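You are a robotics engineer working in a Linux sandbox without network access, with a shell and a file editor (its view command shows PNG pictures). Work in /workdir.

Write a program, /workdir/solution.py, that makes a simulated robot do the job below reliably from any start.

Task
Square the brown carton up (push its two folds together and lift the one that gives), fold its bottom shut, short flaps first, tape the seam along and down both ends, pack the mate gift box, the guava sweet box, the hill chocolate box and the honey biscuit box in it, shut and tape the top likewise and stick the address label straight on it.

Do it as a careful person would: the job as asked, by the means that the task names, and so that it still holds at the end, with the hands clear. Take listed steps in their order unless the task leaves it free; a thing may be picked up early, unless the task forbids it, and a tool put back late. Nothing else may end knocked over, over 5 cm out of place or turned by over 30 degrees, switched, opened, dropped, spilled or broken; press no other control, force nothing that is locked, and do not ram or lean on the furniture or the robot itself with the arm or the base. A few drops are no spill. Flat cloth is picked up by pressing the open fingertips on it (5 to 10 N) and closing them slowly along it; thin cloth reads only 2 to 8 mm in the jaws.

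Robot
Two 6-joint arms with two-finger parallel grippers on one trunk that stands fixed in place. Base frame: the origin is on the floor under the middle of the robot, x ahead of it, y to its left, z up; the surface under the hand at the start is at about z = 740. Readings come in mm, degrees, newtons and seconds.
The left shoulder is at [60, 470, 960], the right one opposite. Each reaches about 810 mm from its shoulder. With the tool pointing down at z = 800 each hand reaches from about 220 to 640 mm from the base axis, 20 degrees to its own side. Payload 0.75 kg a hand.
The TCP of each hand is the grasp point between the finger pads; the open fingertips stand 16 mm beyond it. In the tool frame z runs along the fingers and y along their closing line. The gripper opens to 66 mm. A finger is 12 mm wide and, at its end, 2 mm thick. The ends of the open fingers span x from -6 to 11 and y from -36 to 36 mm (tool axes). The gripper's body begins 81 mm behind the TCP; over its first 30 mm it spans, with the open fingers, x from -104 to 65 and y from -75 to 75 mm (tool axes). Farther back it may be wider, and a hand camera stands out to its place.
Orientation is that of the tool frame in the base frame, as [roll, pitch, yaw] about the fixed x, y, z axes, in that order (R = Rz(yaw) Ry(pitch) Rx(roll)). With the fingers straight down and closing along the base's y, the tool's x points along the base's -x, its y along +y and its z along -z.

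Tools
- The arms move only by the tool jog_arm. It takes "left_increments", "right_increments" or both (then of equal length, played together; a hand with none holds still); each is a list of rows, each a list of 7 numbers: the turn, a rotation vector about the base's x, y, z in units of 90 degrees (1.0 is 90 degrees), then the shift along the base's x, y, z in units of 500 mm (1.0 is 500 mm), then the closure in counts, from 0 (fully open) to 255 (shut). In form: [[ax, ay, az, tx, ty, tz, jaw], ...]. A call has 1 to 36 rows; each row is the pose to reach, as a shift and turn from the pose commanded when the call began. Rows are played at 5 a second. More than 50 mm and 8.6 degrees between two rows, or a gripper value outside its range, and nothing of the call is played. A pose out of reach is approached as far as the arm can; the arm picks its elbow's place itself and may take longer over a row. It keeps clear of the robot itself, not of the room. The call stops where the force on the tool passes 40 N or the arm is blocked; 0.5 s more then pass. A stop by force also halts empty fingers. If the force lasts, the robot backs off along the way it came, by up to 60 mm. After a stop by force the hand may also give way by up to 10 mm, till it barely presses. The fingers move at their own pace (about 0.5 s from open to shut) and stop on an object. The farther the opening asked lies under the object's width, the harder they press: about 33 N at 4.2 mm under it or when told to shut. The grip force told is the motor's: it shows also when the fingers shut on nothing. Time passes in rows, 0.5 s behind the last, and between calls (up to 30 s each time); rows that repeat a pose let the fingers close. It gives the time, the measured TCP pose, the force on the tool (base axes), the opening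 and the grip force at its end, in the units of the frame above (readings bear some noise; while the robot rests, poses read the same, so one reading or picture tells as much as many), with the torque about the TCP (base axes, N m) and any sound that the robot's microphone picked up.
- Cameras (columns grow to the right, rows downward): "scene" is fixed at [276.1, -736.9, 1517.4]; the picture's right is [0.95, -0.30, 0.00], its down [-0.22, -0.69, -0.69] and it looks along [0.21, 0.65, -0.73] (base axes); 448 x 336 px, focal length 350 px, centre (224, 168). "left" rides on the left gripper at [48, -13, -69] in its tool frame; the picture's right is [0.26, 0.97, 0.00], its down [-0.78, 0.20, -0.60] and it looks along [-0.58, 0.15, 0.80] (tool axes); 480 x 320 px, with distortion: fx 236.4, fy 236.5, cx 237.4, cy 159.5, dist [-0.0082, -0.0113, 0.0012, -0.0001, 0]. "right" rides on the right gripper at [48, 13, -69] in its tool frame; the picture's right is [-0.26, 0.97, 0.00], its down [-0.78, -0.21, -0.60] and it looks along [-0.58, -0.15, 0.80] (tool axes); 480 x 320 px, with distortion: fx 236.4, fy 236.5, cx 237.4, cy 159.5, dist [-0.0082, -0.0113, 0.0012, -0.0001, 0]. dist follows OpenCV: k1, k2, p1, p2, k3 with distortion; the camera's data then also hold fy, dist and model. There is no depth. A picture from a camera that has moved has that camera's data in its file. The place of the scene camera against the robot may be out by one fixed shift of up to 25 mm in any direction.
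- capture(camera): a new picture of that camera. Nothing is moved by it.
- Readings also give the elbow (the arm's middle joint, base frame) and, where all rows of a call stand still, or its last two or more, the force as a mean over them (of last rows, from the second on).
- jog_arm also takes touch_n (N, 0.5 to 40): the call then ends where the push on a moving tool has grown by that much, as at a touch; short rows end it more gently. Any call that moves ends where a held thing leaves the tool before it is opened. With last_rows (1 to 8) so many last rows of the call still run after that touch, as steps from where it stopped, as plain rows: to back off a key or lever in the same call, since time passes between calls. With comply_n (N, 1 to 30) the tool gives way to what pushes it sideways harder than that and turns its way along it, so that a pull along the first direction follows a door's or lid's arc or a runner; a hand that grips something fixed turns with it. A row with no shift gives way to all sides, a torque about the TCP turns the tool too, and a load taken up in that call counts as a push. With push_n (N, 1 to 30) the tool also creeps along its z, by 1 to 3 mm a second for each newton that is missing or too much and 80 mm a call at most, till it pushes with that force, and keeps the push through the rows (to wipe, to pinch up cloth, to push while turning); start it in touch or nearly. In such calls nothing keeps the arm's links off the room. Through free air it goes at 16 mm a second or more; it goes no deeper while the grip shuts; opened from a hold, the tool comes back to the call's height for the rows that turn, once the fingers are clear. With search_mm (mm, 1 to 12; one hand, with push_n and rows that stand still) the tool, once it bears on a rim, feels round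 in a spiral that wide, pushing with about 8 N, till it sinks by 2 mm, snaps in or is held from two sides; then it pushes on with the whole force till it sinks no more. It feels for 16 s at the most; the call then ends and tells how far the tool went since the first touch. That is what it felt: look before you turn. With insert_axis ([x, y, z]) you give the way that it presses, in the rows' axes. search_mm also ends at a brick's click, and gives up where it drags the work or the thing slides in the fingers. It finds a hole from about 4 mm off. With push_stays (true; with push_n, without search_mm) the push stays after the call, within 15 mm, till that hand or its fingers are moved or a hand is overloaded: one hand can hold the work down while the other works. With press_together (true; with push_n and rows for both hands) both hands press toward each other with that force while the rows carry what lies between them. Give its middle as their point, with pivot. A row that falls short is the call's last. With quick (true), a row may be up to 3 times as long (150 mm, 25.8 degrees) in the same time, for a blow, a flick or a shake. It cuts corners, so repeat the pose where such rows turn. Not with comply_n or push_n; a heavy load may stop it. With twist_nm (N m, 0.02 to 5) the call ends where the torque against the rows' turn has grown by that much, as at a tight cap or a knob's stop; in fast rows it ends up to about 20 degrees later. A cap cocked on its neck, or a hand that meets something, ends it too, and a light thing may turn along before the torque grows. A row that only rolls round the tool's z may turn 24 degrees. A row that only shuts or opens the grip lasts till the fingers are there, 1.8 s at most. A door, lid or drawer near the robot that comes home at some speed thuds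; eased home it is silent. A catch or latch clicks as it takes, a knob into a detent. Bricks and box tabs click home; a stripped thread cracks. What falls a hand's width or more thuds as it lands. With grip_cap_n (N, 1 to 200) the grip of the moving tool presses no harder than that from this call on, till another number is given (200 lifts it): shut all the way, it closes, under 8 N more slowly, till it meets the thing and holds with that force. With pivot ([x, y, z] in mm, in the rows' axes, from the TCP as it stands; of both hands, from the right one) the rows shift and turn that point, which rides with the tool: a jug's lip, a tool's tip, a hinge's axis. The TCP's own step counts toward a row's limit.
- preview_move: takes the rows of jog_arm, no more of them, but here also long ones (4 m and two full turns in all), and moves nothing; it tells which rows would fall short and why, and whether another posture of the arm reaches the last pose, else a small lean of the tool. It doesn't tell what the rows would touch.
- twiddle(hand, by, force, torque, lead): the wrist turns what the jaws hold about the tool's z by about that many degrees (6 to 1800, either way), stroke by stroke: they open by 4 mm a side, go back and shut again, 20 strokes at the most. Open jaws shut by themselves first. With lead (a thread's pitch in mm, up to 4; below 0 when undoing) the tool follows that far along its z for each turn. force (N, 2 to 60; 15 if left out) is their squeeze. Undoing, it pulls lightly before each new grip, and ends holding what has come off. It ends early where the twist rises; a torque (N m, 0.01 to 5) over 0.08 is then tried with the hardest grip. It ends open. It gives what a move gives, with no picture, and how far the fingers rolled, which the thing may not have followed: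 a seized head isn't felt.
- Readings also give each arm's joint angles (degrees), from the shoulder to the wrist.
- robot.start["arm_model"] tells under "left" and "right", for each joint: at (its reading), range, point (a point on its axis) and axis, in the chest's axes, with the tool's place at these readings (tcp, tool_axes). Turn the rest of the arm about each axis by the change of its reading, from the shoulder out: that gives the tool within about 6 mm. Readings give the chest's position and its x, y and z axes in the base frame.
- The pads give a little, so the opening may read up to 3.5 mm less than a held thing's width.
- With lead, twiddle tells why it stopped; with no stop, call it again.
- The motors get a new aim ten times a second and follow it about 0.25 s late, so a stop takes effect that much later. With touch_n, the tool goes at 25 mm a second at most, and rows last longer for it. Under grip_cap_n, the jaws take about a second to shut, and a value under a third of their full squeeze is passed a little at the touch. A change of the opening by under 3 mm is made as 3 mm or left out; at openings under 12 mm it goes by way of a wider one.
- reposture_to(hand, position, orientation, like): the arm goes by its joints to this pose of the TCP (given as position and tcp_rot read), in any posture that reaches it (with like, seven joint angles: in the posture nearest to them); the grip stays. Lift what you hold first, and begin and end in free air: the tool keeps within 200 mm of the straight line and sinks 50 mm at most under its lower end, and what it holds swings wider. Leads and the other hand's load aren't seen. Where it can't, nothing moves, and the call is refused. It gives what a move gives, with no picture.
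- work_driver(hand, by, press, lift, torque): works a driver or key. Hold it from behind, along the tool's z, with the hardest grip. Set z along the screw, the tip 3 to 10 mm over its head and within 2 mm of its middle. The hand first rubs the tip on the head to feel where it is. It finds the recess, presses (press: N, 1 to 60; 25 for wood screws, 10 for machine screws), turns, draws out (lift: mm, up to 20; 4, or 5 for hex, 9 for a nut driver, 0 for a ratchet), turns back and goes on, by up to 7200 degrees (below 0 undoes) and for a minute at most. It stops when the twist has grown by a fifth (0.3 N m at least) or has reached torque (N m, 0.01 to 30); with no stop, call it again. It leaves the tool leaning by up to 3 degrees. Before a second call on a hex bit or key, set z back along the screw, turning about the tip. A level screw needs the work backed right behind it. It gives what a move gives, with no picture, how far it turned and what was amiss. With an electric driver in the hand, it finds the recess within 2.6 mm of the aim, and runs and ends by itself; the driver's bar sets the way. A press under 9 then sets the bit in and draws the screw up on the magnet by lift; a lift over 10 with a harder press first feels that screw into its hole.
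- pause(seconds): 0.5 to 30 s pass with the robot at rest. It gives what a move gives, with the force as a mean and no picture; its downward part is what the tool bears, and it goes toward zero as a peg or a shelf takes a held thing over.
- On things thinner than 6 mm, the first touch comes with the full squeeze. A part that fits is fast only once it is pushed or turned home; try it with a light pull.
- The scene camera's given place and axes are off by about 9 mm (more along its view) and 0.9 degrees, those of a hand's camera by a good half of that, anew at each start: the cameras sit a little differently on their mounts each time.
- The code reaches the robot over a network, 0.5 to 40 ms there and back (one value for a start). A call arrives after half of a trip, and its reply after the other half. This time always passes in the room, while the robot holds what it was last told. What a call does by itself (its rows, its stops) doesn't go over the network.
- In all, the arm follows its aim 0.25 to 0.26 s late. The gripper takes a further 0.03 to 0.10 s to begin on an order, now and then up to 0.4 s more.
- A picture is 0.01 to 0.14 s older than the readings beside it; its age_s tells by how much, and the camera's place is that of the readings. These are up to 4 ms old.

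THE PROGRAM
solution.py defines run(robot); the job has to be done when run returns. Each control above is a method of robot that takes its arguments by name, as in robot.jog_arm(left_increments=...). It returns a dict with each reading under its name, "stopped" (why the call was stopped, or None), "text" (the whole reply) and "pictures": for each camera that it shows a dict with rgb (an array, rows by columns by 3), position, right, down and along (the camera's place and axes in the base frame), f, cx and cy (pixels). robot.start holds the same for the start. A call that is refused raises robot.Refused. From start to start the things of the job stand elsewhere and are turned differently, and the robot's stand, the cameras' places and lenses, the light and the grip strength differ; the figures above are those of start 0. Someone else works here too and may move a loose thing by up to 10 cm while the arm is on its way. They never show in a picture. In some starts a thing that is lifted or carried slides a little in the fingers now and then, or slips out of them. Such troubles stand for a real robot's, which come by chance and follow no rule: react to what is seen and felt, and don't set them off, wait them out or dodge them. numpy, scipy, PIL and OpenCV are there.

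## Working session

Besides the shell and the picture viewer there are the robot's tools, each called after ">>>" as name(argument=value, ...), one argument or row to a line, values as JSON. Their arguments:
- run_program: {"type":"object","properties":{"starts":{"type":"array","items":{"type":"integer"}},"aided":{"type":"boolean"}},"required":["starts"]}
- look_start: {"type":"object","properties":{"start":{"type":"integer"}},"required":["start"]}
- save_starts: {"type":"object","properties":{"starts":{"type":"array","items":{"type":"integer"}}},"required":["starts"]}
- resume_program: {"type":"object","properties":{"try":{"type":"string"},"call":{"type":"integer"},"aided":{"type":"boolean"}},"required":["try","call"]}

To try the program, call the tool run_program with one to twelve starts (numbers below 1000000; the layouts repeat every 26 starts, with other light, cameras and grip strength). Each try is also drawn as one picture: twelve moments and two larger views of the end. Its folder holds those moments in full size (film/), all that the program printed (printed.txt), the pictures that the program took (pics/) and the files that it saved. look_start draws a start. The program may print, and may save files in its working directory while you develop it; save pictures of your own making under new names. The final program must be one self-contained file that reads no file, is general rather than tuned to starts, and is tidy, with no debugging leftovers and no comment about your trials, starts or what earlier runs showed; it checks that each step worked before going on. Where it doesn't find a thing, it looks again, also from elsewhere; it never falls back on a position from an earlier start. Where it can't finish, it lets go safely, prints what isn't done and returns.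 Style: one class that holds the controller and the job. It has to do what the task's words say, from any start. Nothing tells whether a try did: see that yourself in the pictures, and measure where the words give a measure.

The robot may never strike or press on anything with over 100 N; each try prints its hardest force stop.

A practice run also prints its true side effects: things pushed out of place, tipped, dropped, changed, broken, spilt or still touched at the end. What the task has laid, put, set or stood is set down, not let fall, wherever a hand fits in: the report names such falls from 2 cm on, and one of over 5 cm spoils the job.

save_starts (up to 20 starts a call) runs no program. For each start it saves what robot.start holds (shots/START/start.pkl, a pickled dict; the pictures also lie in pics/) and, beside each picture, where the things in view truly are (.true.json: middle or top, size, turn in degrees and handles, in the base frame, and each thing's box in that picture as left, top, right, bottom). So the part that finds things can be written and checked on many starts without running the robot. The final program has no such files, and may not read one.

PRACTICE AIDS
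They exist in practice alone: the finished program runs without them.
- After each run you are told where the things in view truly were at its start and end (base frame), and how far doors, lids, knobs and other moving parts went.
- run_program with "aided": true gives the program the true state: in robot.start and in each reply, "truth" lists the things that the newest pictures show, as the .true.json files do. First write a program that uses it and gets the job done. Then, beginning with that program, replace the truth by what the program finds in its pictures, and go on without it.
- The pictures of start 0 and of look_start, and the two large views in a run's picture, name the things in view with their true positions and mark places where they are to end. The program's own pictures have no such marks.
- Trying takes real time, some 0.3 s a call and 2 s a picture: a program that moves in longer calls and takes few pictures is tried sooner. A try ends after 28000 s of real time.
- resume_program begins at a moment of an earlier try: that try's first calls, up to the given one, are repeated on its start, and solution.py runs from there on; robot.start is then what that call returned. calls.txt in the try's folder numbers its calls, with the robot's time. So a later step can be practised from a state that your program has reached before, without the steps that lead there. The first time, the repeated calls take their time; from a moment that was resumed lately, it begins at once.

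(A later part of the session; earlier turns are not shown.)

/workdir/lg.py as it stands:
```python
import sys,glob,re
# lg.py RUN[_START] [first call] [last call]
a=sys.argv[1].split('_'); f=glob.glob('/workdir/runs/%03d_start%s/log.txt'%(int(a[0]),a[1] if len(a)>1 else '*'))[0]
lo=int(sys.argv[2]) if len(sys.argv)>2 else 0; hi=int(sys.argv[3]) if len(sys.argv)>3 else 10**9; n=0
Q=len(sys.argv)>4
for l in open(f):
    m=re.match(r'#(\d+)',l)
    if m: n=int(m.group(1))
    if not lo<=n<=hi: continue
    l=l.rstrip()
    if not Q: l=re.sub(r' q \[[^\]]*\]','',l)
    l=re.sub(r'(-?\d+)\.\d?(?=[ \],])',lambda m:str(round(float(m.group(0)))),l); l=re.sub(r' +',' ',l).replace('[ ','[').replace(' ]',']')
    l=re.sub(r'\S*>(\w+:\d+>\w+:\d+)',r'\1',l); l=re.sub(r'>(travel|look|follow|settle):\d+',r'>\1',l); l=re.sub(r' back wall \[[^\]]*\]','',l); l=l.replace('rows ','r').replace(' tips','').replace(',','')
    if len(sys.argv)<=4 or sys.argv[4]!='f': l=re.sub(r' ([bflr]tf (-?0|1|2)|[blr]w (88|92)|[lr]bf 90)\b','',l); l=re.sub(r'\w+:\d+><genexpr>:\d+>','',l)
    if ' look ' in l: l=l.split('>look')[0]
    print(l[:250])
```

>>> run_program(
  starts=[2,7,11,19,1,16,25,9,6,8],
  aided=true,
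)

```text
start 2: the program ran to its end; ended at 129 s after 103 calls; force stops 0; side effects: none; picture: runs/094_start2/film.png
truly, at the start (base frame, mm): mate gift box middle [314.0, 30.0, 760.0], turned -4.0 degrees; brown carton inside top [326.0, -229.0, 828.0], turned -58.0 degrees; guava sweet box middle [356.0, 133.0, 757.0], turned -132.0 degrees; honey biscuit box middle [498.0, -6.0, 760.0], turned 7.0 degrees; address label middle [615.0, -40.0, 815.0], turned -74.0 degrees; brown carton left wall middle [345.0, -175.0, 749.0], turned to 2.0 degrees (shut 90.0, open 0.0); brown carton front top flap middle [443.0, -155.0, 742.0], turned to 0.0 degrees (shut 90.0, open 0.0); brown carton left top flap middle [421.0, -127.0, 749.0], turned to 0.0 degrees (shut 90.0, open 0.0); brown carton back wall middle [454.0, -349.0, 752.0], turned to 178.0 degrees (shut 90.0, open 0.0); brown carton back top flap middle [533.0, -299.0, 752.0], turned to 0.0 degrees (shut 90.0, open 0.0); brown carton front bottom flap middle [284.0, -255.0, 742.0], turned to 0.0 degrees (shut 90.0, open 0.0); brown carton left bottom flap middle [269.0, -223.0, 749.0], turned to 0.0 degrees (shut 90.0, open 0.0); brown carton back bottom flap middle [374.0, -399.0, 752.0], turned to 0.0 degrees (shut 90.0, open 0.0); green perch middle [415.0, 820.0, 761.0], turned 0.0 degrees; green perch middle [415.0, 890.0, 761.0], turned 0.0 degrees; label feeder middle [640.0, -33.0, 777.0], turned -74.0 degrees
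truly, at the end (base frame, mm): brown carton middle [402.0, -131.0, 742.0], turned -93.0 degrees; mate gift box middle [570.0, 167.0, 760.0], turned 90.0 degrees; brown carton inside top [357.0, -129.0, 828.0], turned -93.0 degrees; guava sweet box middle [327.0, 163.0, 757.0], turned -90.0 degrees; hill chocolate box middle [478.0, 166.0, 753.0], turned 90.0 degrees; honey biscuit box middle [343.0, 299.0, 760.0], turned 90.0 degrees; address label middle [615.0, -40.0, 815.0], turned -74.0 degrees; brown carton back bottom flap middle [299.0, -283.0, 810.0], turned to -0.0 degrees (shut 90.0, open 0.0); brown carton back wall middle [393.0, -288.0, 810.0], turned to 157.7 degrees (shut 90.0, open 0.0); brown carton right bottom flap middle [301.0, -325.0, 774.0], turned to 0.0 degrees (shut 90.0, open 0.0); brown carton back top flap middle [487.0, -294.0, 810.0], turned to 0.0 degrees (shut 90.0, open 0.0); brown carton right wall middle [391.0, -331.0, 774.0], turned to 22.3 degrees (shut 90.0, open 0.0); brown carton right top flap middle [480.0, -335.0, 774.0], turned to 0.0 degrees (shut 90.0, open 0.0); brown carton left bottom flap middle [314.0, -84.0, 778.0], turned to 0.0 degrees (shut 90.0, open 0.0); brown carton left wall middle [404.0, -89.0, 778.0], turned to 22.3 degrees (shut 90.0, open 0.0); brown carton front bottom flap middle [308.0, -126.0, 742.0], turned to 0.0 degrees (shut 90.0, open 0.0)
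truly, parts that move: brown carton left wall turns from 90 (shut) to 0 (open) degrees: 2 at the start, 2 to 88.8 on the way, 22.3 at the end; brown carton front top flap turns from 90 (shut) to 0 (open) degrees: 0 at the start, 0 to 0 on the way, 0 at the end; brown carton left top flap turns from 90 (shut) to 0 (open) degrees: 0 at the start, 0 to 0 on the way, 0 at the end; brown carton back wall turns from 90 (shut) to 0 (open) degrees: 178 at the start, 91.2 to 178 on the way, 157.7 at the end; brown carton back top flap turns from 90 (shut) to 0 (open) degrees: 0 at the start, 0 to 0 on the way, 0 at the end; brown carton front bottom flap turns from 90 (shut) to 0 (open) degrees: 0 at the start, 0 to 0 on the way, 0 at the end; brown carton left bottom flap turns from 90 (shut) to 0 (open) degrees: 0 at the start, 0 to 0 on the way, 0 at the end; brown carton back bottom flap turns from 90 (shut) to 0 (open) degrees: 0 at the start, 0 to 0 on the way, -0 at the end
== step 0 find the things: call 0, sim 0, wall 0
== step 1 make room: call 15, sim 11, wall 38
== step 2 square the carton up: call 71, sim 83, wall 247
FAILED at call 102 Traceback (most recent call last):
  File "/workdir/devrun.py", line 84, in main
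    check(k); link.more={1:'box',2:'box',8:'box',12:'address'}.get(k); say('== step %d %s: call %d, sim %.0f, wall %.0f'%(k,steps[k][0],link.n,j.now['time_s'],time.time()-t0)); steps[k][1]()
                                                                                                                                                                                 ~~~~~~~~~~~^^
  File "/workdir/job.py", line 1121, in square_up
    raise RuntimeError('the carton does not open')
RuntimeError: the carton does not open

start 7: the program ran to its end; ended at 118 s after 91 calls; force stops 0; side effects: none; picture: runs/094_start7/film.png
truly, at the start (base frame, mm): brown carton middle [439.0, -205.0, 742.0], turned -92.0 degrees; mate gift box middle [318.0, -27.0, 760.0], turned -4.0 degrees; brown carton inside top [394.0, -203.0, 828.0], turned -92.0 degrees; guava sweet box middle [358.0, 186.0, 757.0], turned -2.0 degrees; hill chocolate box middle [471.0, 8.0, 753.0], turned -81.0 degrees; honey biscuit box middle [355.0, 84.0, 760.0], turned 12.0 degrees; address label middle [572.0, 84.0, 815.0], turned -86.0 degrees; brown carton front bottom flap middle [345.0, -202.0, 742.0], turned to 0.0 degrees (shut 90.0, open 0.0); brown carton left bottom flap middle [350.0, -167.0, 749.0], turned to 0.0 degrees (shut 90.0, open 0.0); brown carton left wall middle [440.0, -170.0, 749.0], turned to 2.0 degrees (shut 90.0, open 0.0); brown carton back bottom flap middle [339.0, -371.0, 752.0], turned to 0.0 degrees (shut 90.0, open 0.0); brown carton back wall middle [433.0, -374.0, 752.0], turned to 178.0 degrees (shut 90.0, open 0.0); brown carton left top flap middle [530.0, -173.0, 749.0], turned to 0.0 degrees (shut 90.0, open 0.0); brown carton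 front top flap middle [533.0, -208.0, 742.0], turned to 0.0 degrees (shut 90.0, open 0.0); brown carton back top flap middle [527.0, -378.0, 752.0], turned to 0.0 degrees (shut 90.0, open 0.0); leaflet middle [736.0, -223.0, 873.0], turned -108.0 degrees
truly, at the end (base frame, mm): brown carton middle [368.0, -47.0, 742.0], turned -91.0 degrees; mate gift box middle [585.0, 243.0, 760.0], turned -105.0 degrees; brown carton inside top [323.0, -46.0, 828.0], turned -91.0 degrees; guava sweet box middle [358.0, 186.0, 757.0], turned -2.0 degrees; hill chocolate box middle [345.0, 315.0, 753.0], turned -89.0 degrees; honey biscuit box middle [480.0, 214.0, 760.0], turned 76.0 degrees; address label middle [537.0, 79.0, 796.0], turned -86.0 degrees; brown carton back wall middle [366.0, -198.0, 824.0], turned to 152.4 degrees (shut 90.0, open 0.0); brown carton back bottom flap middle [272.0, -196.0, 824.0], turned to 0.0 degrees (shut 90.0, open 0.0); brown carton back top flap middle [460.0, -199.0, 824.0], turned to 0.1 degrees (shut 90.0, open 0.0); brown carton right wall middle [366.0, -243.0, 781.0], turned to 27.6 degrees (shut 90.0, open 0.0); brown carton right top flap middle [455.0, -244.0, 781.0], turned to -0.0 degrees (shut 90.0, open 0.0); brown carton left wall middle [368.0, -1.0, 785.0], turned to 27.6 degrees (shut 90.0, open 0.0); brown carton left bottom flap middle [278.0, 0.0, 785.0], turned to -0.0 degrees (shut 90.0, open 0.0); brown carton left top flap middle [458.0, -3.0, 785.0], turned to 0.0 degrees (shut 90.0, open 0.0)
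truly, parts that move: brown carton front bottom flap turns from 90 (shut) to 0 (open) degrees: 0 at the start, 0 to 0.3 on the way, 0.3 at the end; brown carton left bottom flap turns from 90 (shut) to 0 (open) degrees: 0 at the start, 0 to 0 on the way, -0 at the end; brown carton left wall turns from 90 (shut) to 0 (open) degrees: 2 at the start, 2 to 88.3 on the way, 27.6 at the end; brown carton back bottom flap turns from 90 (shut) to 0 (open) degrees: 0 at the start, 0 to 0 on the way, 0 at the end; brown carton back wall turns from 90 (shut) to 0 (open) degrees: 178 at the start, 91.7 to 178 on the way, 152.4 at the end; brown carton left top flap turns from 90 (shut) to 0 (open) degrees: 0 at the start, 0 to 0 on the way, 0 at the end; brown carton front top flap turns from 90 (shut) to 0 (open) degrees: 0 at the start, 0 to 1.1 on the way, 1.1 at the end; brown carton back top flap turns from 90 (shut) to 0 (open) degrees: 0 at the start, 0 to 0.1 on the way, 0.1 at the end
== step 0 find the things: call 0, sim 0, wall 0
== step 1 make room: call 15, sim 10, wall 38
== step 2 square the carton up: call 54, sim 64, wall 192
FAILED at call 90 Traceback (most recent call last):
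  File "/workdir/devrun.py", line 84, in main
    check(k); link.more={1:'box',2:'box',8:'box',12:'address'}.get(k); say('== step %d %s: call %d, sim %.0f, wall %.0f'%(k,steps[k][0],link.n,j.now['time_s'],time.time()-t0)); steps[k][1]()
                                                                                                                                                                                 ~~~~~~~~~~~^^
  File "/workdir/job.py", line 1121, in square_up
    raise RuntimeError('the carton does not open')
RuntimeError: the carton does not open

start 11: the program ran to its end; ended at 111 s after 94 calls; force stops 0; side effects: none; picture: runs/094_start11/film.png
truly, at the start (base frame, mm): brown carton middle [420.0, -115.0, 742.0], turned -90.0 degrees; mate gift box middle [330.0, 75.0, 760.0], turned 0.0 degrees; brown carton inside top [375.0, -115.0, 828.0], turned -90.0 degrees; guava sweet box middle [341.0, 250.0, 757.0], turned -101.0 degrees; hill chocolate box middle [469.0, 135.0, 753.0], turned 170.0 degrees; honey biscuit box middle [518.0, 261.0, 760.0], turned -157.0 degrees; address label middle [590.0, 130.0, 815.0], turned -90.0 degrees; brown carton left bottom flap middle [330.0, -80.0, 749.0], turned to 0.0 degrees (shut 90.0, open 0.0); brown carton front bottom flap middle [326.0, -115.0, 742.0], turned to 0.0 degrees (shut 90.0, open 0.0); brown carton left wall middle [420.0, -80.0, 749.0], turned to 2.0 degrees (shut 90.0, open 0.0); brown carton left top flap middle [510.0, -80.0, 749.0], turned to 0.0 degrees (shut 90.0, open 0.0); brown carton front top flap middle [514.0, -115.0, 742.0], turned to 0.0 degrees (shut 90.0, open 0.0); brown carton back bottom flap middle [326.0, -285.0, 752.0], turned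 to 0.0 degrees (shut 90.0, open 0.0); brown carton back wall middle [420.0, -285.0, 752.0], turned to 178.0 degrees (shut 90.0, open 0.0); brown carton right bottom flap middle [330.0, -320.0, 745.0], turned to -0.0 degrees (shut 90.0, open 0.0); brown carton right wall middle [420.0, -320.0, 745.0], turned to 2.0 degrees (shut 90.0, open 0.0)
truly, at the end (base frame, mm): brown carton middle [405.0, -102.0, 742.0], turned -90.0 degrees; mate gift box middle [344.0, 390.0, 760.0], turned 90.0 degrees; brown carton inside top [360.0, -102.0, 828.0], turned -90.0 degrees; guava sweet box middle [341.0, 250.0, 757.0], turned -101.0 degrees; hill chocolate box middle [449.0, 363.0, 753.0], turned 90.0 degrees; honey biscuit box middle [518.0, 261.0, 760.0], turned -157.0 degrees; address label middle [590.0, 130.0, 815.0], turned -90.0 degrees; brown carton back bottom flap middle [310.0, -261.0, 806.0], turned to 0.0 degrees (shut 90.0, open 0.0); brown carton back wall middle [404.0, -261.0, 806.0], turned to 159.3 degrees (shut 90.0, open 0.0); brown carton right bottom flap middle [314.0, -302.0, 772.0], turned to -0.0 degrees (shut 90.0, open 0.0); brown carton right wall middle [404.0, -302.0, 772.0], turned to 20.7 degrees (shut 90.0, open 0.0); brown carton back top flap middle [498.0, -261.0, 806.0], turned to 0.0 degrees (shut 90.0, open 0.0); brown carton right top flap middle [494.0, -303.0, 772.0], turned to -0.0 degrees (shut 90.0, open 0.0); red tape gun middle [444.0, -556.0, 769.0], turned 10.0 degrees; brown carton left bottom flap middle [315.0, -61.0, 776.0], turned to 0.0 degrees (shut 90.0, open 0.0); brown carton left wall middle [405.0, -61.0, 776.0], turned to 20.7 degrees (shut 90.0, open 0.0)
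truly, parts that move: brown carton left bottom flap turns from 90 (shut) to 0 (open) degrees: 0 at the start, 0 to 0 on the way, 0 at the end; brown carton front bottom flap turns from 90 (shut) to 0 (open) degrees: 0 at the start, 0 to 0 on the way, 0 at the end; brown carton left wall turns from 90 (shut) to 0 (open) degrees: 2 at the start, 2 to 86.5 on the way, 20.7 at the end; brown carton left top flap turns from 90 (shut) to 0 (open) degrees: 0 at the start, 0 to 0 on the way, 0 at the end; brown carton front top flap turns from 90 (shut) to 0 (open) degrees: 0 at the start, 0 to 0.2 on the way, 0.2 at the end; brown carton back bottom flap turns from 90 (shut) to 0 (open) degrees: 0 at the start, 0 to 0 on the way, 0 at the end; brown carton back wall turns from 90 (shut) to 0 (open) degrees: 178 at the start, 93.5 to 178 on the way, 159.3 at the end; brown carton right bottom flap turns from 90 (shut) to 0 (open) degrees: -0 at the start, -0 to -0 on the way, -0 at the end
== step 0 find the things: call 0, sim 0, wall 0
== step 1 make room: call 15, sim 10, wall 36
== step 2 square the carton up: call 33, sim 37, wall 104
FAILED at call 93 Traceback (most recent call last):
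  File "/workdir/devrun.py", line 84, in main
    check(k); link.more={1:'box',2:'box',8:'box',12:'address'}.get(k); say('== step %d %s: call %d, sim %.0f, wall %.0f'%(k,steps[k][0],link.n,j.now['time_s'],time.time()-t0)); steps[k][1]()
                                                                                                                                                                                 ~~~~~~~~~~~^^
  File "/workdir/job.py", line 1121, in square_up
    raise RuntimeError('the carton does not open')
RuntimeError: the carton does not open

start 19: the program ran to its end; ended at 114 s after 88 calls; force stops 0; side effects: none; picture: runs/094_start19/film.png
truly, at the start (base frame, mm): brown carton middle [408.0, -221.0, 742.0], turned -66.0 degrees; mate gift box middle [266.0, 100.0, 760.0], turned 93.0 degrees; brown carton inside top [368.0, -239.0, 828.0], turned -66.0 degrees; guava sweet box middle [317.0, -18.0, 757.0], turned 32.0 degrees; hill chocolate box middle [373.0, 202.0, 753.0], turned 66.0 degrees; honey biscuit box middle [446.0, -2.0, 760.0], turned -9.0 degrees; address label middle [594.0, -27.0, 815.0], turned -120.0 degrees; brown carton left bottom flap middle [312.0, -226.0, 749.0], turned to 0.0 degrees (shut 90.0, open 0.0); brown carton left wall middle [394.0, -189.0, 749.0], turned to 2.0 degrees (shut 90.0, open 0.0); brown carton left top flap middle [476.0, -152.0, 749.0], turned to 0.0 degrees (shut 90.0, open 0.0); brown carton front bottom flap middle [323.0, -260.0, 742.0], turned to 0.0 degrees (shut 90.0, open 0.0); label feeder middle [616.0, -40.0, 777.0], turned -120.0 degrees; brown carton front top flap middle [494.0, -182.0, 742.0], turned to 0.0 degrees (shut 90.0, open 0.0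); brown carton back bottom flap middle [393.0, -414.0, 752.0], turned to 0.0 degrees (shut 90.0, open 0.0); brown carton back wall middle [478.0, -376.0, 752.0], turned to 178.0 degrees (shut 90.0, open 0.0); brown carton back top flap middle [564.0, -337.0, 752.0], turned to 0.0 degrees (shut 90.0, open 0.0)
truly, at the end (base frame, mm): brown carton middle [380.0, -62.0, 742.0], turned -92.0 degrees; mate gift box middle [471.0, 170.0, 760.0], turned 75.0 degrees; brown carton inside top [335.0, -61.0, 829.0], turned -92.0 degrees; guava sweet box middle [574.0, 168.0, 757.0], turned 90.0 degrees; hill chocolate box middle [373.0, 202.0, 753.0], turned 66.0 degrees; honey biscuit box middle [277.0, 212.0, 760.0], turned -106.0 degrees; address label middle [594.0, -27.0, 815.0], turned -120.0 degrees; brown carton back wall middle [374.0, -213.0, 824.0], turned to 152.5 degrees (shut 90.0, open 0.0); brown carton back bottom flap middle [280.0, -209.0, 824.0], turned to 0.0 degrees (shut 90.0, open 0.0); brown carton back top flap middle [468.0, -217.0, 824.0], turned to 0.0 degrees (shut 90.0, open 0.0); brown carton right wall middle [372.0, -259.0, 781.0], turned to 27.5 degrees (shut 90.0, open 0.0); brown carton right bottom flap middle [283.0, -255.0, 781.0], turned to -0.0 degrees (shut 90.0, open 0.0); brown carton right top flap middle [462.0, -262.0, 781.0], turned to -0.0 degrees (shut 90.0, open 0.0); brown carton left bottom flap middle [292.0, -14.0, 785.0], turned to 0.0 degrees (shut 90.0, open 0.0); brown carton left wall middle [382.0, -17.0, 785.0], turned to 27.5 degrees (shut 90.0, open 0.0); brown carton left top flap middle [472.0, -20.0, 785.0], turned to 0.0 degrees (shut 90.0, open 0.0)
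truly, parts that move: brown carton left bottom flap turns from 90 (shut) to 0 (open) degrees: 0 at the start, 0 to 0 on the way, 0 at the end; brown carton left wall turns from 90 (shut) to 0 (open) degrees: 2 at the start, 2 to 88.8 on the way, 27.5 at the end; brown carton left top flap turns from 90 (shut) to 0 (open) degrees: 0 at the start, 0 to 0 on the way, 0 at the end; brown carton front bottom flap turns from 90 (shut) to 0 (open) degrees: 0 at the start, 0 to 0 on the way, -0 at the end; brown carton front top flap turns from 90 (shut) to 0 (open) degrees: 0 at the start, 0 to 0 on the way, 0 at the end; brown carton back bottom flap turns from 90 (shut) to 0 (open) degrees: 0 at the start, 0 to 0 on the way, 0 at the end; brown carton back wall turns from 90 (shut) to 0 (open) degrees: 178 at the start, 91.2 to 178 on the way, 152.5 at the end; brown carton back top flap turns from 90 (shut) to 0 (open) degrees: 0 at the start, 0 to 0 on the way, 0 at the end
== step 0 find the things: call 0, sim 0, wall 0
== step 1 make room: call 15, sim 10, wall 34
== step 2 square the carton up: call 55, sim 66, wall 211
FAILED at call 87 Traceback (most recent call last):
  File "/workdir/devrun.py", line 84, in main
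    check(k); link.more={1:'box',2:'box',8:'box',12:'address'}.get(k); say('== step %d %s: call %d, sim %.0f, wall %.0f'%(k,steps[k][0],link.n,j.now['time_s'],time.time()-t0)); steps[k][1]()
                                                                                                                                                                                 ~~~~~~~~~~~^^
  File "/workdir/job.py", line 1121, in square_up
    raise RuntimeError('the carton does not open')
RuntimeError: the carton does not open

start 1: the program ran to its end; ended at 434 s after 319 calls; force stops 31, the hardest at 61 N; side effects: none; picture: runs/094_start1/film.png
truly, at the start (base frame, mm): brown carton middle [329.0, -183.0, 742.0], turned -99.0 degrees; mate gift box middle [477.0, 21.0, 760.0], turned -14.0 degrees; brown carton inside top [284.0, -176.0, 828.0], turned -99.0 degrees; guava sweet box middle [274.0, 159.0, 757.0], turned 28.0 degrees; hill chocolate box middle [513.0, 188.0, 753.0], turned 13.0 degrees; honey biscuit box middle [391.0, 173.0, 760.0], turned -62.0 degrees; address label middle [603.0, 21.0, 815.0], turned -103.0 degrees; brown carton left wall middle [334.0, -148.0, 749.0], turned to 2.0 degrees (shut 90.0, open 0.0); brown carton left top flap middle [423.0, -162.0, 749.0], turned to 0.0 degrees (shut 90.0, open 0.0); brown carton front top flap middle [421.0, -197.0, 742.0], turned to 0.0 degrees (shut 90.0, open 0.0); brown carton back wall middle [303.0, -351.0, 752.0], turned to 178.0 degrees (shut 90.0, open 0.0); brown carton back top flap middle [396.0, -365.0, 752.0], turned to 0.0 degrees (shut 90.0, open 0.0); brown carton left bottom flap middle [245.0, -134.0, 749.0], turned to 0.0 degrees (shut 90.0, open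 0.0); brown carton front bottom flap middle [236.0, -168.0, 742.0], turned to 0.0 degrees (shut 90.0, open 0.0); brown carton back bottom flap middle [210.0, -336.0, 752.0], turned to 0.0 degrees (shut 90.0, open 0.0); brown carton right wall middle [298.0, -386.0, 745.0], turned to 2.0 degrees (shut 90.0, open 0.0)
truly, at the end (base frame, mm): brown carton middle [398.0, -14.0, 876.0], turned 154.0 degrees; mate gift box middle [300.0, 302.0, 760.0], turned -90.0 degrees; guava sweet box middle [274.0, 159.0, 757.0], turned 28.0 degrees; hill chocolate box middle [494.0, 165.0, 753.0], turned 105.0 degrees; honey biscuit box middle [389.0, 210.0, 760.0], turned -90.0 degrees; address label middle [603.0, 21.0, 815.0], turned -103.0 degrees; brown carton back bottom flap middle [332.0, -137.0, 954.0], turned to 52.1 degrees (shut 90.0, open 0.0); brown carton back wall middle [317.0, -168.0, 876.0], turned to 92.1 degrees (shut 90.0, open 0.0); brown carton front bottom flap middle [383.0, -45.0, 953.0], turned to 52.8 degrees (shut 90.0, open 0.0); brown carton left bottom flap middle [429.0, -124.0, 924.0], turned to 88.9 degrees (shut 90.0, open 0.0); brown carton right bottom flap middle [286.0, -58.0, 924.0], turned to 88.8 degrees (shut 90.0, open 0.0); brown carton left wall middle [467.0, -145.0, 876.0], turned to 87.9 degrees (shut 90.0, open 0.0); brown carton right wall middle [248.0, -38.0, 876.0], turned to 87.9 degrees (shut 90.0, open 0.0); brown carton back top flap middle [317.0, -168.0, 783.0], turned to 0.5 degrees (shut 90.0, open 0.0); brown carton front top flap middle [398.0, -15.0, 783.0], turned to 1.3 degrees (shut 90.0, open 0.0); brown carton left top flap middle [467.0, -144.0, 787.0], turned to 0.1 degrees (shut 90.0, open 0.0)
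truly, parts that move: brown carton left wall turns from 90 (shut) to 0 (open) degrees: 2 at the start, 2 to 135 on the way, 87.9 at the end; brown carton left top flap turns from 90 (shut) to 0 (open) degrees: 0 at the start, -0.1 to 0.1 on the way, 0.1 at the end; brown carton front top flap turns from 90 (shut) to 0 (open) degrees: 0 at the start, -0.1 to 1.5 on the way, 1.3 at the end; brown carton back wall turns from 90 (shut) to 0 (open) degrees: 178 at the start, 45 to 178 on the way, 92.1 at the end; brown carton back top flap turns from 90 (shut) to 0 (open) degrees: 0 at the start, -0.2 to 9.1 on the way, 0.5 at the end; brown carton left bottom flap turns from 90 (shut) to 0 (open) degrees: 0 at the start, 0 to 107.3 on the way, 88.9 at the end; brown carton front bottom flap turns from 90 (shut) to 0 (open) degrees: 0 at the start, -3 to 90 on the way, 52.8 at the end; brown carton back bottom flap turns from 90 (shut) to 0 (open) degrees: 0 at the start, -3 to 89.4 on the way, 52.1 at the end
== step 0 find the things: call 0, sim 0, wall 0
== step 1 make room: call 15, sim 10, wall 35
== step 2 square the carton up: call 43, sim 50, wall 147
== step 3 stand it up: call 214, sim 268, wall 932
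== step 4 fold the short bottom flaps: call 225, sim 290, wall 1014
== step 5 fold the long bottom flaps: call 238, sim 305, wall 1082
== step 6 tape the bottom: call 248, sim 331, wall 1186
FAILED at call 318                                                                                                                                                                   ~~~~~~~~~~~^^
  File "/workdir/job.py", line 1586, in <lambda>
    (f'fold the long {side} flaps', self.fold_long_flaps), (f'tape the {side}', lambda: self.tape(tab))]
                                                                                        ~~~~~~~~~^^^^^
  File "/workdir/devrun.py", line 57, in tape
    try: super().tape(tab)
         ~~~~~~~~~~~~^^^^^
  File "/workdir/job.py", line 1423, in tape
    raise RuntimeError('the tape does not lie all along the seam')
RuntimeError: the tape does not lie all along the seam

start 16: the program ran to its end; ended at 84 s after 66 calls; force stops 1, the hardest at 46 N; side effects: none; picture: runs/094_start16/film.png
truly, at the start (base frame, mm): mate gift box middle [247.0, 227.0, 760.0], turned -108.0 degrees; brown carton inside top [275.0, -65.0, 828.0], turned -90.0 degrees; guava sweet box middle [417.0, 314.0, 757.0], turned -87.0 degrees; hill chocolate box middle [356.0, 89.0, 753.0], turned 175.0 degrees; honey biscuit box middle [365.0, 225.0, 760.0], turned 0.0 degrees; address label middle [490.0, 180.0, 815.0], turned -90.0 degrees; label feeder middle [516.0, 180.0, 777.0], turned -90.0 degrees; brown carton left wall middle [320.0, -30.0, 749.0], turned to 2.0 degrees (shut 90.0, open 0.0); brown carton left bottom flap middle [230.0, -30.0, 749.0], turned to 0.0 degrees (shut 90.0, open 0.0); brown carton front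 bottom flap middle [226.0, -65.0, 742.0], turned to 0.0 degrees (shut 90.0, open 0.0); brown carton left top flap middle [410.0, -30.0, 749.0], turned to 0.0 degrees (shut 90.0, open 0.0); brown carton front top flap middle [414.0, -65.0, 742.0], turned to 0.0 degrees (shut 90.0, open 0.0); brown carton back wall middle [320.0, -235.0, 752.0], turned to 178.0 degrees (shut 90.0, open 0.0); brown carton back bottom flap middle [226.0, -235.0, 752.0], turned to 0.0 degrees (shut 90.0, open 0.0); brown carton back top flap middle [414.0, -235.0, 752.0], turned to 0.0 degrees (shut 90.0, open 0.0)
truly, at the end (base frame, mm): brown carton middle [393.0, -39.0, 742.0], turned -89.0 degrees; mate gift box middle [288.0, 311.0, 760.0], turned -136.0 degrees; brown carton inside top [348.0, -41.0, 828.0], turned -89.0 degrees; guava sweet box middle [417.0, 314.0, 757.0], turned -87.0 degrees; hill chocolate box middle [508.0, 341.0, 753.0], turned -91.0 degrees; honey biscuit box middle [365.0, 225.0, 760.0], turned 0.0 degrees; address label middle [490.0, 180.0, 815.0], turned -90.0 degrees; brown carton back bottom flap middle [303.0, -194.0, 821.0], turned to 0.1 degrees (shut 90.0, open 0.0); brown carton back wall middle [397.0, -192.0, 821.0], turned to 153.7 degrees (shut 90.0, open 0.0); brown carton right bottom flap middle [308.0, -239.0, 780.0], turned to 0.0 degrees (shut 90.0, open 0.0); brown carton right wall middle [398.0, -237.0, 780.0], turned to 26.3 degrees (shut 90.0, open 0.0); brown carton back top flap middle [490.0, -189.0, 821.0], turned to 0.2 degrees (shut 90.0, open 0.0); brown carton right top flap middle [488.0, -234.0, 780.0], turned to -0.0 degrees (shut 90.0, open 0.0); brown carton left bottom flap middle [302.0, 3.0, 783.0], turned to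 0.0 degrees (shut 90.0, open 0.0); red tape gun middle [339.0, -526.0, 769.0], turned 2.0 degrees; brown carton left wall middle [391.0, 5.0, 783.0], turned to 26.3 degrees (shut 90.0, open 0.0)
truly, parts that move: brown carton left wall turns from 90 (shut) to 0 (open) degrees: 2 at the start, 2 to 87 on the way, 26.3 at the end; brown carton left bottom flap turns from 90 (shut) to 0 (open) degrees: 0 at the start, 0 to 0 on the way, 0 at the end; brown carton front bottom flap turns from 90 (shut) to 0 (open) degrees: 0 at the start, 0 to 0.3 on the way, 0.3 at the end; brown carton left top flap turns from 90 (shut) to 0 (open) degrees: 0 at the start, 0 to 0 on the way, 0 at the end; brown carton front top flap turns from 90 (shut) to 0 (open) degrees: 0 at the start, 0 to 0.4 on the way, 0.3 at the end; brown carton back wall turns from 90 (shut) to 0 (open) degrees: 178 at the start, 93 to 178 on the way, 153.7 at the end; brown carton back bottom flap turns from 90 (shut) to 0 (open) degrees: 0 at the start, 0 to 0.1 on the way, 0.1 at the end; brown carton back top flap turns from 90 (shut) to 0 (open) degrees: 0 at the start, 0 to 0.2 on the way, 0.2 at the end
== step 0 find the things: call 0, sim 0, wall 0
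== step 1 make room: call 15, sim 11, wall 35
== step 2 square the carton up: call 33, sim 37, wall 104
FAILED at call 65 Traceback (most recent call last):
  File "/workdir/devrun.py", line 84, in main
    check(k); link.more={1:'box',2:'box',8:'box',12:'address'}.get(k); say('== step %d %s: call %d, sim %.0f, wall %.0f'%(k,steps[k][0],link.n,j.now['time_s'],time.time()-t0)); steps[k][1]()
                                                                                                                                                                                 ~~~~~~~~~~~^^
  File "/workdir/job.py", line 1121, in square_up
    raise RuntimeError('the carton does not open')
RuntimeError: the carton does not open

start 25: the program ran to its end; ended at 349 s after 223 calls; force stops 1, the hardest at 45 N; side effects: none; picture: runs/094_start25/film.png
truly, at the start (base frame, mm): brown carton middle [339.0, -183.0, 742.0], turned -90.0 degrees; mate gift box middle [279.0, 32.0, 760.0], turned -12.0 degrees; brown carton inside top [294.0, -183.0, 828.0], turned -90.0 degrees; guava sweet box middle [409.0, 66.0, 757.0], turned 112.0 degrees; hill chocolate box middle [534.0, -31.0, 753.0], turned 22.0 degrees; honey biscuit box middle [425.0, 213.0, 760.0], turned 172.0 degrees; address label middle [538.0, 149.0, 815.0], turned -76.0 degrees; brown carton back top flap middle [434.0, -352.0, 752.0], turned to 0.0 degrees (shut 90.0, open 0.0); brown carton front top flap middle [433.0, -182.0, 742.0], turned to 0.0 degrees (shut 90.0, open 0.0); brown carton back wall middle [340.0, -353.0, 752.0], turned to 178.0 degrees (shut 90.0, open 0.0); brown carton left top flap middle [429.0, -147.0, 749.0], turned to 0.0 degrees (shut 90.0, open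 0.0); brown carton left wall middle [339.0, -148.0, 749.0], turned to 2.0 degrees (shut 90.0, open 0.0); leaflet middle [721.0, -262.0, 873.0], turned -92.0 degrees; brown carton back bottom flap middle [246.0, -354.0, 752.0], turned to 0.0 degrees (shut 90.0, open 0.0); label feeder middle [564.0, 155.0, 777.0], turned -76.0 degrees; brown carton front bottom flap middle [245.0, -184.0, 742.0], turned to 0.0 degrees (shut 90.0, open 0.0)
truly, at the end (base frame, mm): brown carton middle [404.0, -19.0, 876.0], turned 154.0 degrees; mate gift box middle [325.0, 309.0, 760.0], turned -89.0 degrees; brown carton inside top [366.0, -97.0, 921.0], turned 154.0 degrees; guava sweet box middle [296.0, 171.0, 757.0], turned 91.0 degrees; hill chocolate box middle [415.0, 339.0, 753.0], turned 90.0 degrees; honey biscuit box middle [425.0, 213.0, 760.0], turned 172.0 degrees; address label middle [538.0, 149.0, 815.0], turned -76.0 degrees; brown carton back bottom flap middle [340.0, -133.0, 927.0], turned to 90.1 degrees (shut 90.0, open 0.0); brown carton back wall middle [321.0, -172.0, 876.0], turned to 92.3 degrees (shut 90.0, open 0.0); brown carton left bottom flap middle [434.0, -129.0, 923.0], turned to 89.9 degrees (shut 90.0, open 0.0); brown carton front bottom flap middle [385.0, -58.0, 927.0], turned to 90.2 degrees (shut 90.0, open 0.0); brown carton right bottom flap middle [292.0, -62.0, 923.0], turned to 89.9 degrees (shut 90.0, open 0.0); brown carton left wall middle [472.0, -150.0, 876.0], turned to 87.7 degrees (shut 90.0, open 0.0); brown carton right wall middle [254.0, -41.0, 876.0], turned to 87.7 degrees (shut 90.0, open 0.0); brown carton back top flap middle [322.0, -171.0, 783.0], turned to 1.2 degrees (shut 90.0, open 0.0); brown carton left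 top flap middle [472.0, -150.0, 787.0], turned to 0.0 degrees (shut 90.0, open 0.0)
truly, parts that move: brown carton back top flap turns from 90 (shut) to 0 (open) degrees: 0 at the start, -1 to 8.4 on the way, 1.2 at the end; brown carton front top flap turns from 90 (shut) to 0 (open) degrees: 0 at the start, -4.3 to 2.4 on the way, -1.2 at the end; brown carton back wall turns from 90 (shut) to 0 (open) degrees: 178 at the start, 45 to 178 on the way, 92.3 at the end; brown carton left top flap turns from 90 (shut) to 0 (open) degrees: 0 at the start, 0 to 0 on the way, 0 at the end; brown carton left wall turns from 90 (shut) to 0 (open) degrees: 2 at the start, 2 to 135 on the way, 87.7 at the end; brown carton back bottom flap turns from 90 (shut) to 0 (open) degrees: 0 at the start, -3.7 to 90.3 on the way, 90.1 at the end; brown carton front bottom flap turns from 90 (shut) to 0 (open) degrees: 0 at the start, -4.1 to 90.3 on the way, 90.2 at the end; brown carton left bottom flap turns from 90 (shut) to 0 (open) degrees: 0 at the start, 0 to 102.2 on the way, 89.9 at the end
== step 0 find the things: call 0, sim 0, wall 0
== step 1 make room: call 15, sim 10, wall 35
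== step 2 square the carton up: call 70, sim 82, wall 235
== step 3 stand it up: call 113, sim 141, wall 458
== step 4 fold the short bottom flaps: call 124, sim 161, wall 534
== step 5 fold the long bottom flaps: call 137, sim 177, wall 602
== step 6 tape the bottom: call 147, sim 203, wall 704
FAILED at call 222                                                                                                                                                                   ~~~~~~~~~~~^^
  File "/workdir/job.py", line 1586, in <lambda>
    (f'fold the long {side} flaps', self.fold_long_flaps), (f'tape the {side}', lambda: self.tape(tab))]
                                                                                        ~~~~~~~~~^^^^^
  File "/workdir/devrun.py", line 57, in tape
    try: super().tape(tab)
         ~~~~~~~~~~~~^^^^^
  File "/workdir/job.py", line 1423, in tape
    raise RuntimeError('the tape does not lie all along the seam')
RuntimeError: the tape does not lie all along the seam

start 9: the program ran to its end; ended at 343 s after 208 calls; force stops 0; side effects: none; picture: runs/094_start9/film.png
truly, at the start (base frame, mm): brown carton middle [395.0, -171.0, 742.0], turned -76.0 degrees; mate gift box middle [264.0, 30.0, 760.0], turned 23.0 degrees; brown carton inside top [352.0, -182.0, 828.0], turned -76.0 degrees; guava sweet box middle [378.0, 274.0, 757.0], turned -16.0 degrees; hill chocolate box middle [397.0, 36.0, 753.0], turned 12.0 degrees; honey biscuit box middle [369.0, 173.0, 760.0], turned -35.0 degrees; address label middle [549.0, 110.0, 815.0], turned -85.0 degrees; brown carton left wall middle [387.0, -137.0, 749.0], turned to 2.0 degrees (shut 90.0, open 0.0); brown carton left bottom flap middle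 [300.0, -158.0, 749.0], turned to 0.0 degrees (shut 90.0, open 0.0); brown carton front bottom flap middle [304.0, -193.0, 742.0], turned to 0.0 degrees (shut 90.0, open 0.0); brown carton left top flap middle [474.0, -116.0, 749.0], turned to 0.0 degrees (shut 90.0, open 0.0); brown carton back wall middle [435.0, -337.0, 752.0], turned to 178.0 degrees (shut 90.0, open 0.0); brown carton front top flap middle [486.0, -149.0, 742.0], turned to 0.0 degrees (shut 90.0, open 0.0); brown carton back bottom flap middle [344.0, -359.0, 752.0], turned to 0.0 degrees (shut 90.0, open 0.0); brown carton back top flap middle [526.0, -314.0, 752.0], turned to 0.0 degrees (shut 90.0, open 0.0); label feeder middle [575.0, 112.0, 777.0], turned -85.0 degrees
truly, at the end (base frame, mm): brown carton middle [407.0, -30.0, 876.0], turned 152.0 degrees; mate gift box middle [266.0, 299.0, 760.0], turned 75.0 degrees; brown carton inside top [366.0, -106.0, 921.0], turned 152.0 degrees; guava sweet box middle [378.0, 274.0, 757.0], turned -16.0 degrees; hill chocolate box middle [509.0, 240.0, 753.0], turned 31.0 degrees; honey biscuit box middle [281.0, 164.0, 760.0], turned -90.0 degrees; address label middle [549.0, 110.0, 815.0], turned -85.0 degrees; brown carton back bottom flap middle [340.0, -142.0, 927.0], turned to 90.1 degrees (shut 90.0, open 0.0); brown carton back wall middle [320.0, -180.0, 876.0], turned to 92.3 degrees (shut 90.0, open 0.0); brown carton left bottom flap middle [434.0, -140.0, 923.0], turned to 89.9 degrees (shut 90.0, open 0.0); brown carton right bottom flap middle [293.0, -70.0, 923.0], turned to 89.9 degrees (shut 90.0, open 0.0); brown carton front bottom flap middle [386.0, -68.0, 927.0], turned to 90.1 degrees (shut 90.0, open 0.0); brown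 carton left wall middle [471.0, -162.0, 876.0], turned to 87.7 degrees (shut 90.0, open 0.0); brown carton right wall middle [255.0, -48.0, 876.0], turned to 87.7 degrees (shut 90.0, open 0.0); brown carton back top flap middle [320.0, -180.0, 783.0], turned to 1.0 degrees (shut 90.0, open 0.0); brown carton left top flap middle [470.0, -162.0, 787.0], turned to 1.1 degrees (shut 90.0, open 0.0)
truly, parts that move: brown carton left wall turns from 90 (shut) to 0 (open) degrees: 2 at the start, 2 to 135 on the way, 87.7 at the end; brown carton left bottom flap turns from 90 (shut) to 0 (open) degrees: 0 at the start, -0.9 to 103.7 on the way, 89.9 at the end; brown carton front bottom flap turns from 90 (shut) to 0 (open) degrees: 0 at the start, -2.4 to 90.3 on the way, 90.1 at the end; brown carton left top flap turns from 90 (shut) to 0 (open) degrees: 0 at the start, 0 to 4.4 on the way, 1.1 at the end; brown carton back wall turns from 90 (shut) to 0 (open) degrees: 178 at the start, 45 to 178 on the way, 92.3 at the end; brown carton front top flap turns from 90 (shut) to 0 (open) degrees: 0 at the start, -3.3 to 2.5 on the way, -0.1 at the end; brown carton back bottom flap turns from 90 (shut) to 0 (open) degrees: 0 at the start, -2.5 to 90.3 on the way, 90.1 at the end; brown carton back top flap turns from 90 (shut) to 0 (open) degrees: 0 at the start, -1.7 to 7.2 on the way, 1 at the end
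== step 0 find the things: call 0, sim 0, wall 0
== step 1 make room: call 15, sim 10, wall 35
== step 2 square the carton up: call 44, sim 49, wall 138
== step 3 stand it up: call 87, sim 110, wall 367
== step 4 fold the short bottom flaps: call 99, sim 131, wall 437
== step 5 fold the long bottom flaps: call 112, sim 147, wall 505
== step 6 tape the bottom: call 121, sim 172, wall 601
FAILED at call 207                                                                                                                                                                   ~~~~~~~~~~~^^
  File "/workdir/job.py", line 1586, in <lambda>
    (f'fold the long {side} flaps', self.fold_long_flaps), (f'tape the {side}', lambda: self.tape(tab))]
                                                                                        ~~~~~~~~~^^^^^
  File "/workdir/devrun.py", line 57, in tape
    try: super().tape(tab)
         ~~~~~~~~~~~~^^^^^
  File "/workdir/job.py", line 1423, in tape
    raise RuntimeError('the tape does not lie all along the seam')
RuntimeError: the tape does not lie all along the seam

start 6: the program ran to its end; ended at 107 s after 87 calls; force stops 0; side effects: none; picture: runs/094_start6/film.png
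truly, at the start (base frame, mm): brown carton middle [370.0, -215.0, 742.0], turned -90.0 degrees; mate gift box middle [280.0, -25.0, 760.0], turned 0.0 degrees; brown carton inside top [325.0, -215.0, 828.0], turned -90.0 degrees; guava sweet box middle [307.0, 71.0, 757.0], turned -127.0 degrees; hill chocolate box middle [415.0, -25.0, 753.0], turned 0.0 degrees; honey biscuit box middle [456.0, 152.0, 760.0], turned 101.0 degrees; address label middle [540.0, 30.0, 815.0], turned -90.0 degrees; brown carton back wall middle [370.0, -385.0, 752.0], turned to 178.0 degrees (shut 90.0, open 0.0); brown carton back top flap middle [464.0, -385.0, 752.0], turned to 0.0 degrees (shut 90.0, open 0.0); brown carton right wall middle [370.0, -420.0, 745.0], turned to 2.0 degrees (shut 90.0, open 0.0); brown carton right top flap middle [460.0, -420.0, 745.0], turned to -0.0 degrees (shut 90.0, open 0.0); brown carton front top flap middle [464.0, -215.0, 742.0], turned to 0.0 degrees (shut 90.0, open 0.0); brown carton left wall middle [370.0, -180.0, 749.0], turned to 2.0 degrees (shut 90.0, open 0.0); brown carton back bottom flap middle [276.0, -385.0, 752.0], turned to 0.0 degrees (shut 90.0, open 0.0); brown carton left top flap middle [460.0, -180.0, 749.0], turned to 0.0 degrees (shut 90.0, open 0.0); brown carton right bottom flap middle [280.0, -420.0, 745.0], turned to -0.0 degrees (shut 90.0, open 0.0)
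truly, at the end (base frame, mm): brown carton middle [370.0, -128.0, 742.0], turned -90.0 degrees; mate gift box middle [561.0, 182.0, 760.0], turned 90.0 degrees; brown carton inside top [325.0, -127.0, 828.0], turned -90.0 degrees; guava sweet box middle [348.0, 164.0, 757.0], turned -89.0 degrees; hill chocolate box middle [347.0, 297.0, 753.0], turned 91.0 degrees; honey biscuit box middle [456.0, 152.0, 760.0], turned 101.0 degrees; address label middle [540.0, 30.0, 815.0], turned -90.0 degrees; brown carton back wall middle [369.0, -279.0, 824.0], turned to 152.7 degrees (shut 90.0, open 0.0); brown carton back bottom flap middle [276.0, -278.0, 824.0], turned to 0.0 degrees (shut 90.0, open 0.0); brown carton back top flap middle [463.0, -279.0, 824.0], turned to 0.0 degrees (shut 90.0, open 0.0); brown carton right wall middle [369.0, -324.0, 781.0], turned to 27.3 degrees (shut 90.0, open 0.0); brown carton right bottom flap middle [279.0, -324.0, 781.0], turned to -0.0 degrees (shut 90.0, open 0.0); brown carton right top flap middle [459.0, -324.0, 781.0], turned to -0.0 degrees (shut 90.0, open 0.0); brown carton left wall middle [370.0, -82.0, 784.0], turned to 27.3 degrees (shut 90.0, open 0.0); brown carton left bottom flap middle [280.0, -82.0, 784.0], turned to -0.0 degrees (shut 90.0, open 0.0); brown carton front bottom flap middle [276.0, -127.0, 742.0], turned to 0.0 degrees (shut 90.0, open 0.0)
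truly, parts that move: brown carton back wall turns from 90 (shut) to 0 (open) degrees: 178 at the start, 91.9 to 178 on the way, 152.7 at the end; brown carton back top flap turns from 90 (shut) to 0 (open) degrees: 0 at the start, 0 to 0 on the way, 0 at the end; brown carton right wall turns from 90 (shut) to 0 (open) degrees: 2 at the start, 2 to 88.1 on the way, 27.3 at the end; brown carton right top flap turns from 90 (shut) to 0 (open) degrees: -0 at the start, -0 to -0 on the way, -0 at the end; brown carton front top flap turns from 90 (shut) to 0 (open) degrees: 0 at the start, 0 to 0.6 on the way, 0.6 at the end; brown carton left wall turns from 90 (shut) to 0 (open) degrees: 2 at the start, 2 to 88.1 on the way, 27.3 at the end; brown carton back bottom flap turns from 90 (shut) to 0 (open) degrees: 0 at the start, 0 to 0 on the way, 0 at the end; brown carton left top flap turns from 90 (shut) to 0 (open) degrees: 0 at the start, 0 to 0 on the way, -0 at the end
== step 0 find the things: call 0, sim 0, wall 0
== step 1 make room: call 15, sim 10, wall 35
== step 2 square the carton up: call 61, sim 70, wall 215
FAILED at call 86 Traceback (most recent call last):
  File "/workdir/devrun.py", line 84, in main
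    check(k); link.more={1:'box',2:'box',8:'box',12:'address'}.get(k); say('== step %d %s: call %d, sim %.0f, wall %.0f'%(k,steps[k][0],link.n,j.now['time_s'],time.time()-t0)); steps[k][1]()
                                                                                                                                                                                 ~~~~~~~~~~~^^
  File "/workdir/job.py", line 1121, in square_up
    raise RuntimeError('the carton does not open')
RuntimeError: the carton does not open

start 8: the program ran to its end; ended at 156 s after 116 calls; force stops 0; side effects: none; picture: runs/094_start8/film.png
truly, at the start (base frame, mm): brown carton middle [380.0, -300.0, 742.0], turned -79.0 degrees; mate gift box middle [313.0, -84.0, 760.0], turned 12.0 degrees; brown carton inside top [336.0, -309.0, 828.0], turned -79.0 degrees; guava sweet box middle [387.0, 151.0, 757.0], turned 157.0 degrees; hill chocolate box middle [454.0, -103.0, 753.0], turned -156.0 degrees; honey biscuit box middle [456.0, 20.0, 760.0], turned 30.0 degrees; address label middle [613.0, -59.0, 815.0], turned -62.0 degrees; brown carton back wall middle [413.0, -467.0, 752.0], turned to 178.0 degrees (shut 90.0, open 0.0); brown carton back top flap middle [505.0, -449.0, 752.0], turned to 0.0 degrees (shut 90.0, open 0.0); brown carton back bottom flap middle [321.0, -485.0, 752.0], turned to 0.0 degrees (shut 90.0, open 0.0); brown carton front top flap middle [472.0, -282.0, 742.0], turned to 0.0 degrees (shut 90.0, open 0.0); brown carton left wall middle [373.0, -266.0, 749.0], turned to 2.0 degrees (shut 90.0, open 0.0); brown carton left top flap middle [462.0, -248.0, 749.0], turned to 0.0 degrees (shut 90.0, open 0.0); brown carton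 front bottom flap middle [288.0, -318.0, 742.0], turned to 0.0 degrees (shut 90.0, open 0.0); brown carton left bottom flap middle [285.0, -283.0, 749.0], turned to 0.0 degrees (shut 90.0, open 0.0); red tape gun middle [520.0, -660.0, 769.0], turned 8.0 degrees
truly, at the end (base frame, mm): brown carton middle [408.0, -113.0, 742.0], turned -93.0 degrees; mate gift box middle [563.0, 159.0, 760.0], turned 90.0 degrees; brown carton inside top [364.0, -110.0, 828.0], turned -93.0 degrees; guava sweet box middle [294.0, 163.0, 757.0], turned 74.0 degrees; hill chocolate box middle [399.0, 267.0, 753.0], turned -60.0 degrees; honey biscuit box middle [475.0, 145.0, 760.0], turned 90.0 degrees; address label middle [613.0, -59.0, 815.0], turned -62.0 degrees; brown carton back bottom flap middle [305.0, -266.0, 804.0], turned to -0.0 degrees (shut 90.0, open 0.0); brown carton back wall middle [399.0, -272.0, 804.0], turned to 159.8 degrees (shut 90.0, open 0.0); brown carton right bottom flap middle [307.0, -308.0, 771.0], turned to -0.0 degrees (shut 90.0, open 0.0); brown carton right wall middle [397.0, -313.0, 771.0], turned to 20.2 degrees (shut 90.0, open 0.0); brown carton back top flap middle [493.0, -277.0, 804.0], turned to -0.0 degrees (shut 90.0, open 0.0); brown carton right top flap middle [486.0, -318.0, 771.0], turned to -0.0 degrees (shut 90.0, open 0.0); brown carton left bottom flap middle [321.0, -67.0, 775.0], turned to -0.0 degrees (shut 90.0, open 0.0); brown carton left wall middle [411.0, -72.0, 775.0], turned to 20.2 degrees (shut 90.0, open 0.0); brown carton front bottom flap middle [314.0, -107.0, 742.0], turned to 0.1 degrees (shut 90.0, open 0.0)
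truly, parts that move: brown carton back wall turns from 90 (shut) to 0 (open) degrees: 178 at the start, 94.6 to 178 on the way, 159.8 at the end; brown carton back top flap turns from 90 (shut) to 0 (open) degrees: 0 at the start, 0 to 0 on the way, -0 at the end; brown carton back bottom flap turns from 90 (shut) to 0 (open) degrees: 0 at the start, 0 to 0 on the way, -0 at the end; brown carton front top flap turns from 90 (shut) to 0 (open) degrees: 0 at the start, 0 to 0.3 on the way, 0.3 at the end; brown carton left wall turns from 90 (shut) to 0 (open) degrees: 2 at the start, 2 to 85.4 on the way, 20.2 at the end; brown carton left top flap turns from 90 (shut) to 0 (open) degrees: 0 at the start, 0 to 0.1 on the way, 0 at the end; brown carton front bottom flap turns from 90 (shut) to 0 (open) degrees: 0 at the start, 0 to 0.1 on the way, 0.1 at the end; brown carton left bottom flap turns from 90 (shut) to 0 (open) degrees: 0 at the start, 0 to 0 on the way, -0 at the end
== step 0 find the things: call 0, sim 0, wall 0
== step 1 make room: call 15, sim 10, wall 36
== step 2 square the carton up: call 64, sim 84, wall 256
FAILED at call 115 Traceback (most recent call last):
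  File "/workdir/devrun.py", line 84, in main
    check(k); link.more={1:'box',2:'box',8:'box',12:'address'}.get(k); say('== step %d %s: call %d, sim %.0f, wall %.0f'%(k,steps[k][0],link.n,j.now['time_s'],time.time()-t0)); steps[k][1]()
                                                                                                                                                                                 ~~~~~~~~~~~^^
  File "/workdir/job.py", line 1121, in square_up
    raise RuntimeError('the carton does not open')
RuntimeError: the carton does not open
```

```bash
cd /workdir; cat > ow.sh <<'E'
# ow.sh RUN_START pattern : one line per call with the left wall's angle
python3 lg.py $1 ${3:-0} ${4:-999} | grep -A1 "$2" | grep -v '^--' | sed 's/square_up:[0-9]*>//; s/>swing_wall:[0-9]*//; s/^ T front \(\[[^]]*\]\).* \(lw\|rw\) \(-\?[0-9]*\).*/  \1 W\3/; s/^ T .*//; s/stopped in row \([0-9]*\) (\([a-z]*\) hand): the force on the tool passed its limit at \([0-9]*\) N.*/STOP r\1 \2 \3/' | awk '/^  /{printf "%s", $0; next} {printf "\n%s", $0}' | grep -v '^$' | cut -c1-${5:-160}; echo
E
sh ow.sh 094_6 "raise_fold\|bend_walls"; sh ow.sh 094_9 "bend_walls"; sh ow.sh 094_11 "bend_walls"
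```

```text
#76 t85 raise_fold:1078 r4 | r [366 -462 782] lag [1 18 2] F [-2 -10 -4] w 65.9  [371 -202 744] W6
#77 t88 raise_fold:1080 r14 | r [370 -438 842] lag [-2 18 -2] F [1 -10 0] w 65.9  [372 -201 742] W30
#78 t92 raise_fold:1082 r16 | r [368 -317 923] lag [-1 4 0] F [-4 -4 0] w 46.1  [369 -205 743] W87
#79 t93 bend_walls:1097 r5 | r [368 -314 923] lag [-1 3 -2] F [-5 -4 1] w 45.8  [368 -206 743] W87
#80 t95 bend_walls:1099 r6 | r [367 -320 910] lag [0 0 -5] F [2 1 7] w 65.9
#81 t97 bend_walls:1100 r7 | l [367 67 928] lag [-1 0 0] F [5 -5 -1] w 0.0  [370 -128 742] W27
#82 t100 bend_walls:1101 r14 | r [365 -184 853] lag [1 3 0] F [-4 -3 1] w 65.9  [370 -128 742] W27
#83 t104 bend_walls:1103 r18 | r [365 -374 981] lag [2 1 1] F [-1 0 -4] w 65.9  [370 -128 742] W27

#80 t97 bend_walls:1097 r5 | r [357 -225 922] lag [-1 1 -2] F [-4 -6 2] w 45.8  [364 -124 743] W87
#81 t99 bend_walls:1099 r6 | r [358 -231 910] lag [-2 -2 -6] F [2 1 6] w 65.8
#82 t101 bend_walls:1100 r7 | l [365 149 922] lag [0 0 5] F [6 -3 -2] w 0.0
#83 t104 bend_walls:1101 r14 | r [366 -97 862] lag [-6 3 -8] F [-7 -12 15] w 66.1  [368 -114 742] W135
#84 t108 bend_walls:1103 r17 | r [354 -285 979] lag [1 -1 2] F [0 0 -3] w 65.8  [365 -116 742] W71

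#86 t98 bend_walls:1097 r5 | r [402 -209 919] lag [-1 0 0] F [-6 -5 -1] w 46.0  [405 -102 742] W21
#87 t99 bend_walls:1099 r6 | r [401 -216 899] lag [-1 -1 1] F [6 4 -1] w 66.0  [405 -102 742] W21
#88 t101 bend_walls:1100 r7 | l [407 166 927] lag [-2 1 2] F [6 -4 -2] w 0.0  [405 -102 742] W21
#89 t105 bend_walls:1101 r14 | r [404 -78 850] lag [-1 0 0] F [-5 -6 1] w 66.0  [405 -102 742] W21
#90 t109 bend_walls:1103 r18 | r [401 -270 977] lag [-2 0 1] F [1 0 -4] w 66.0  [405 -102 742] W21
```

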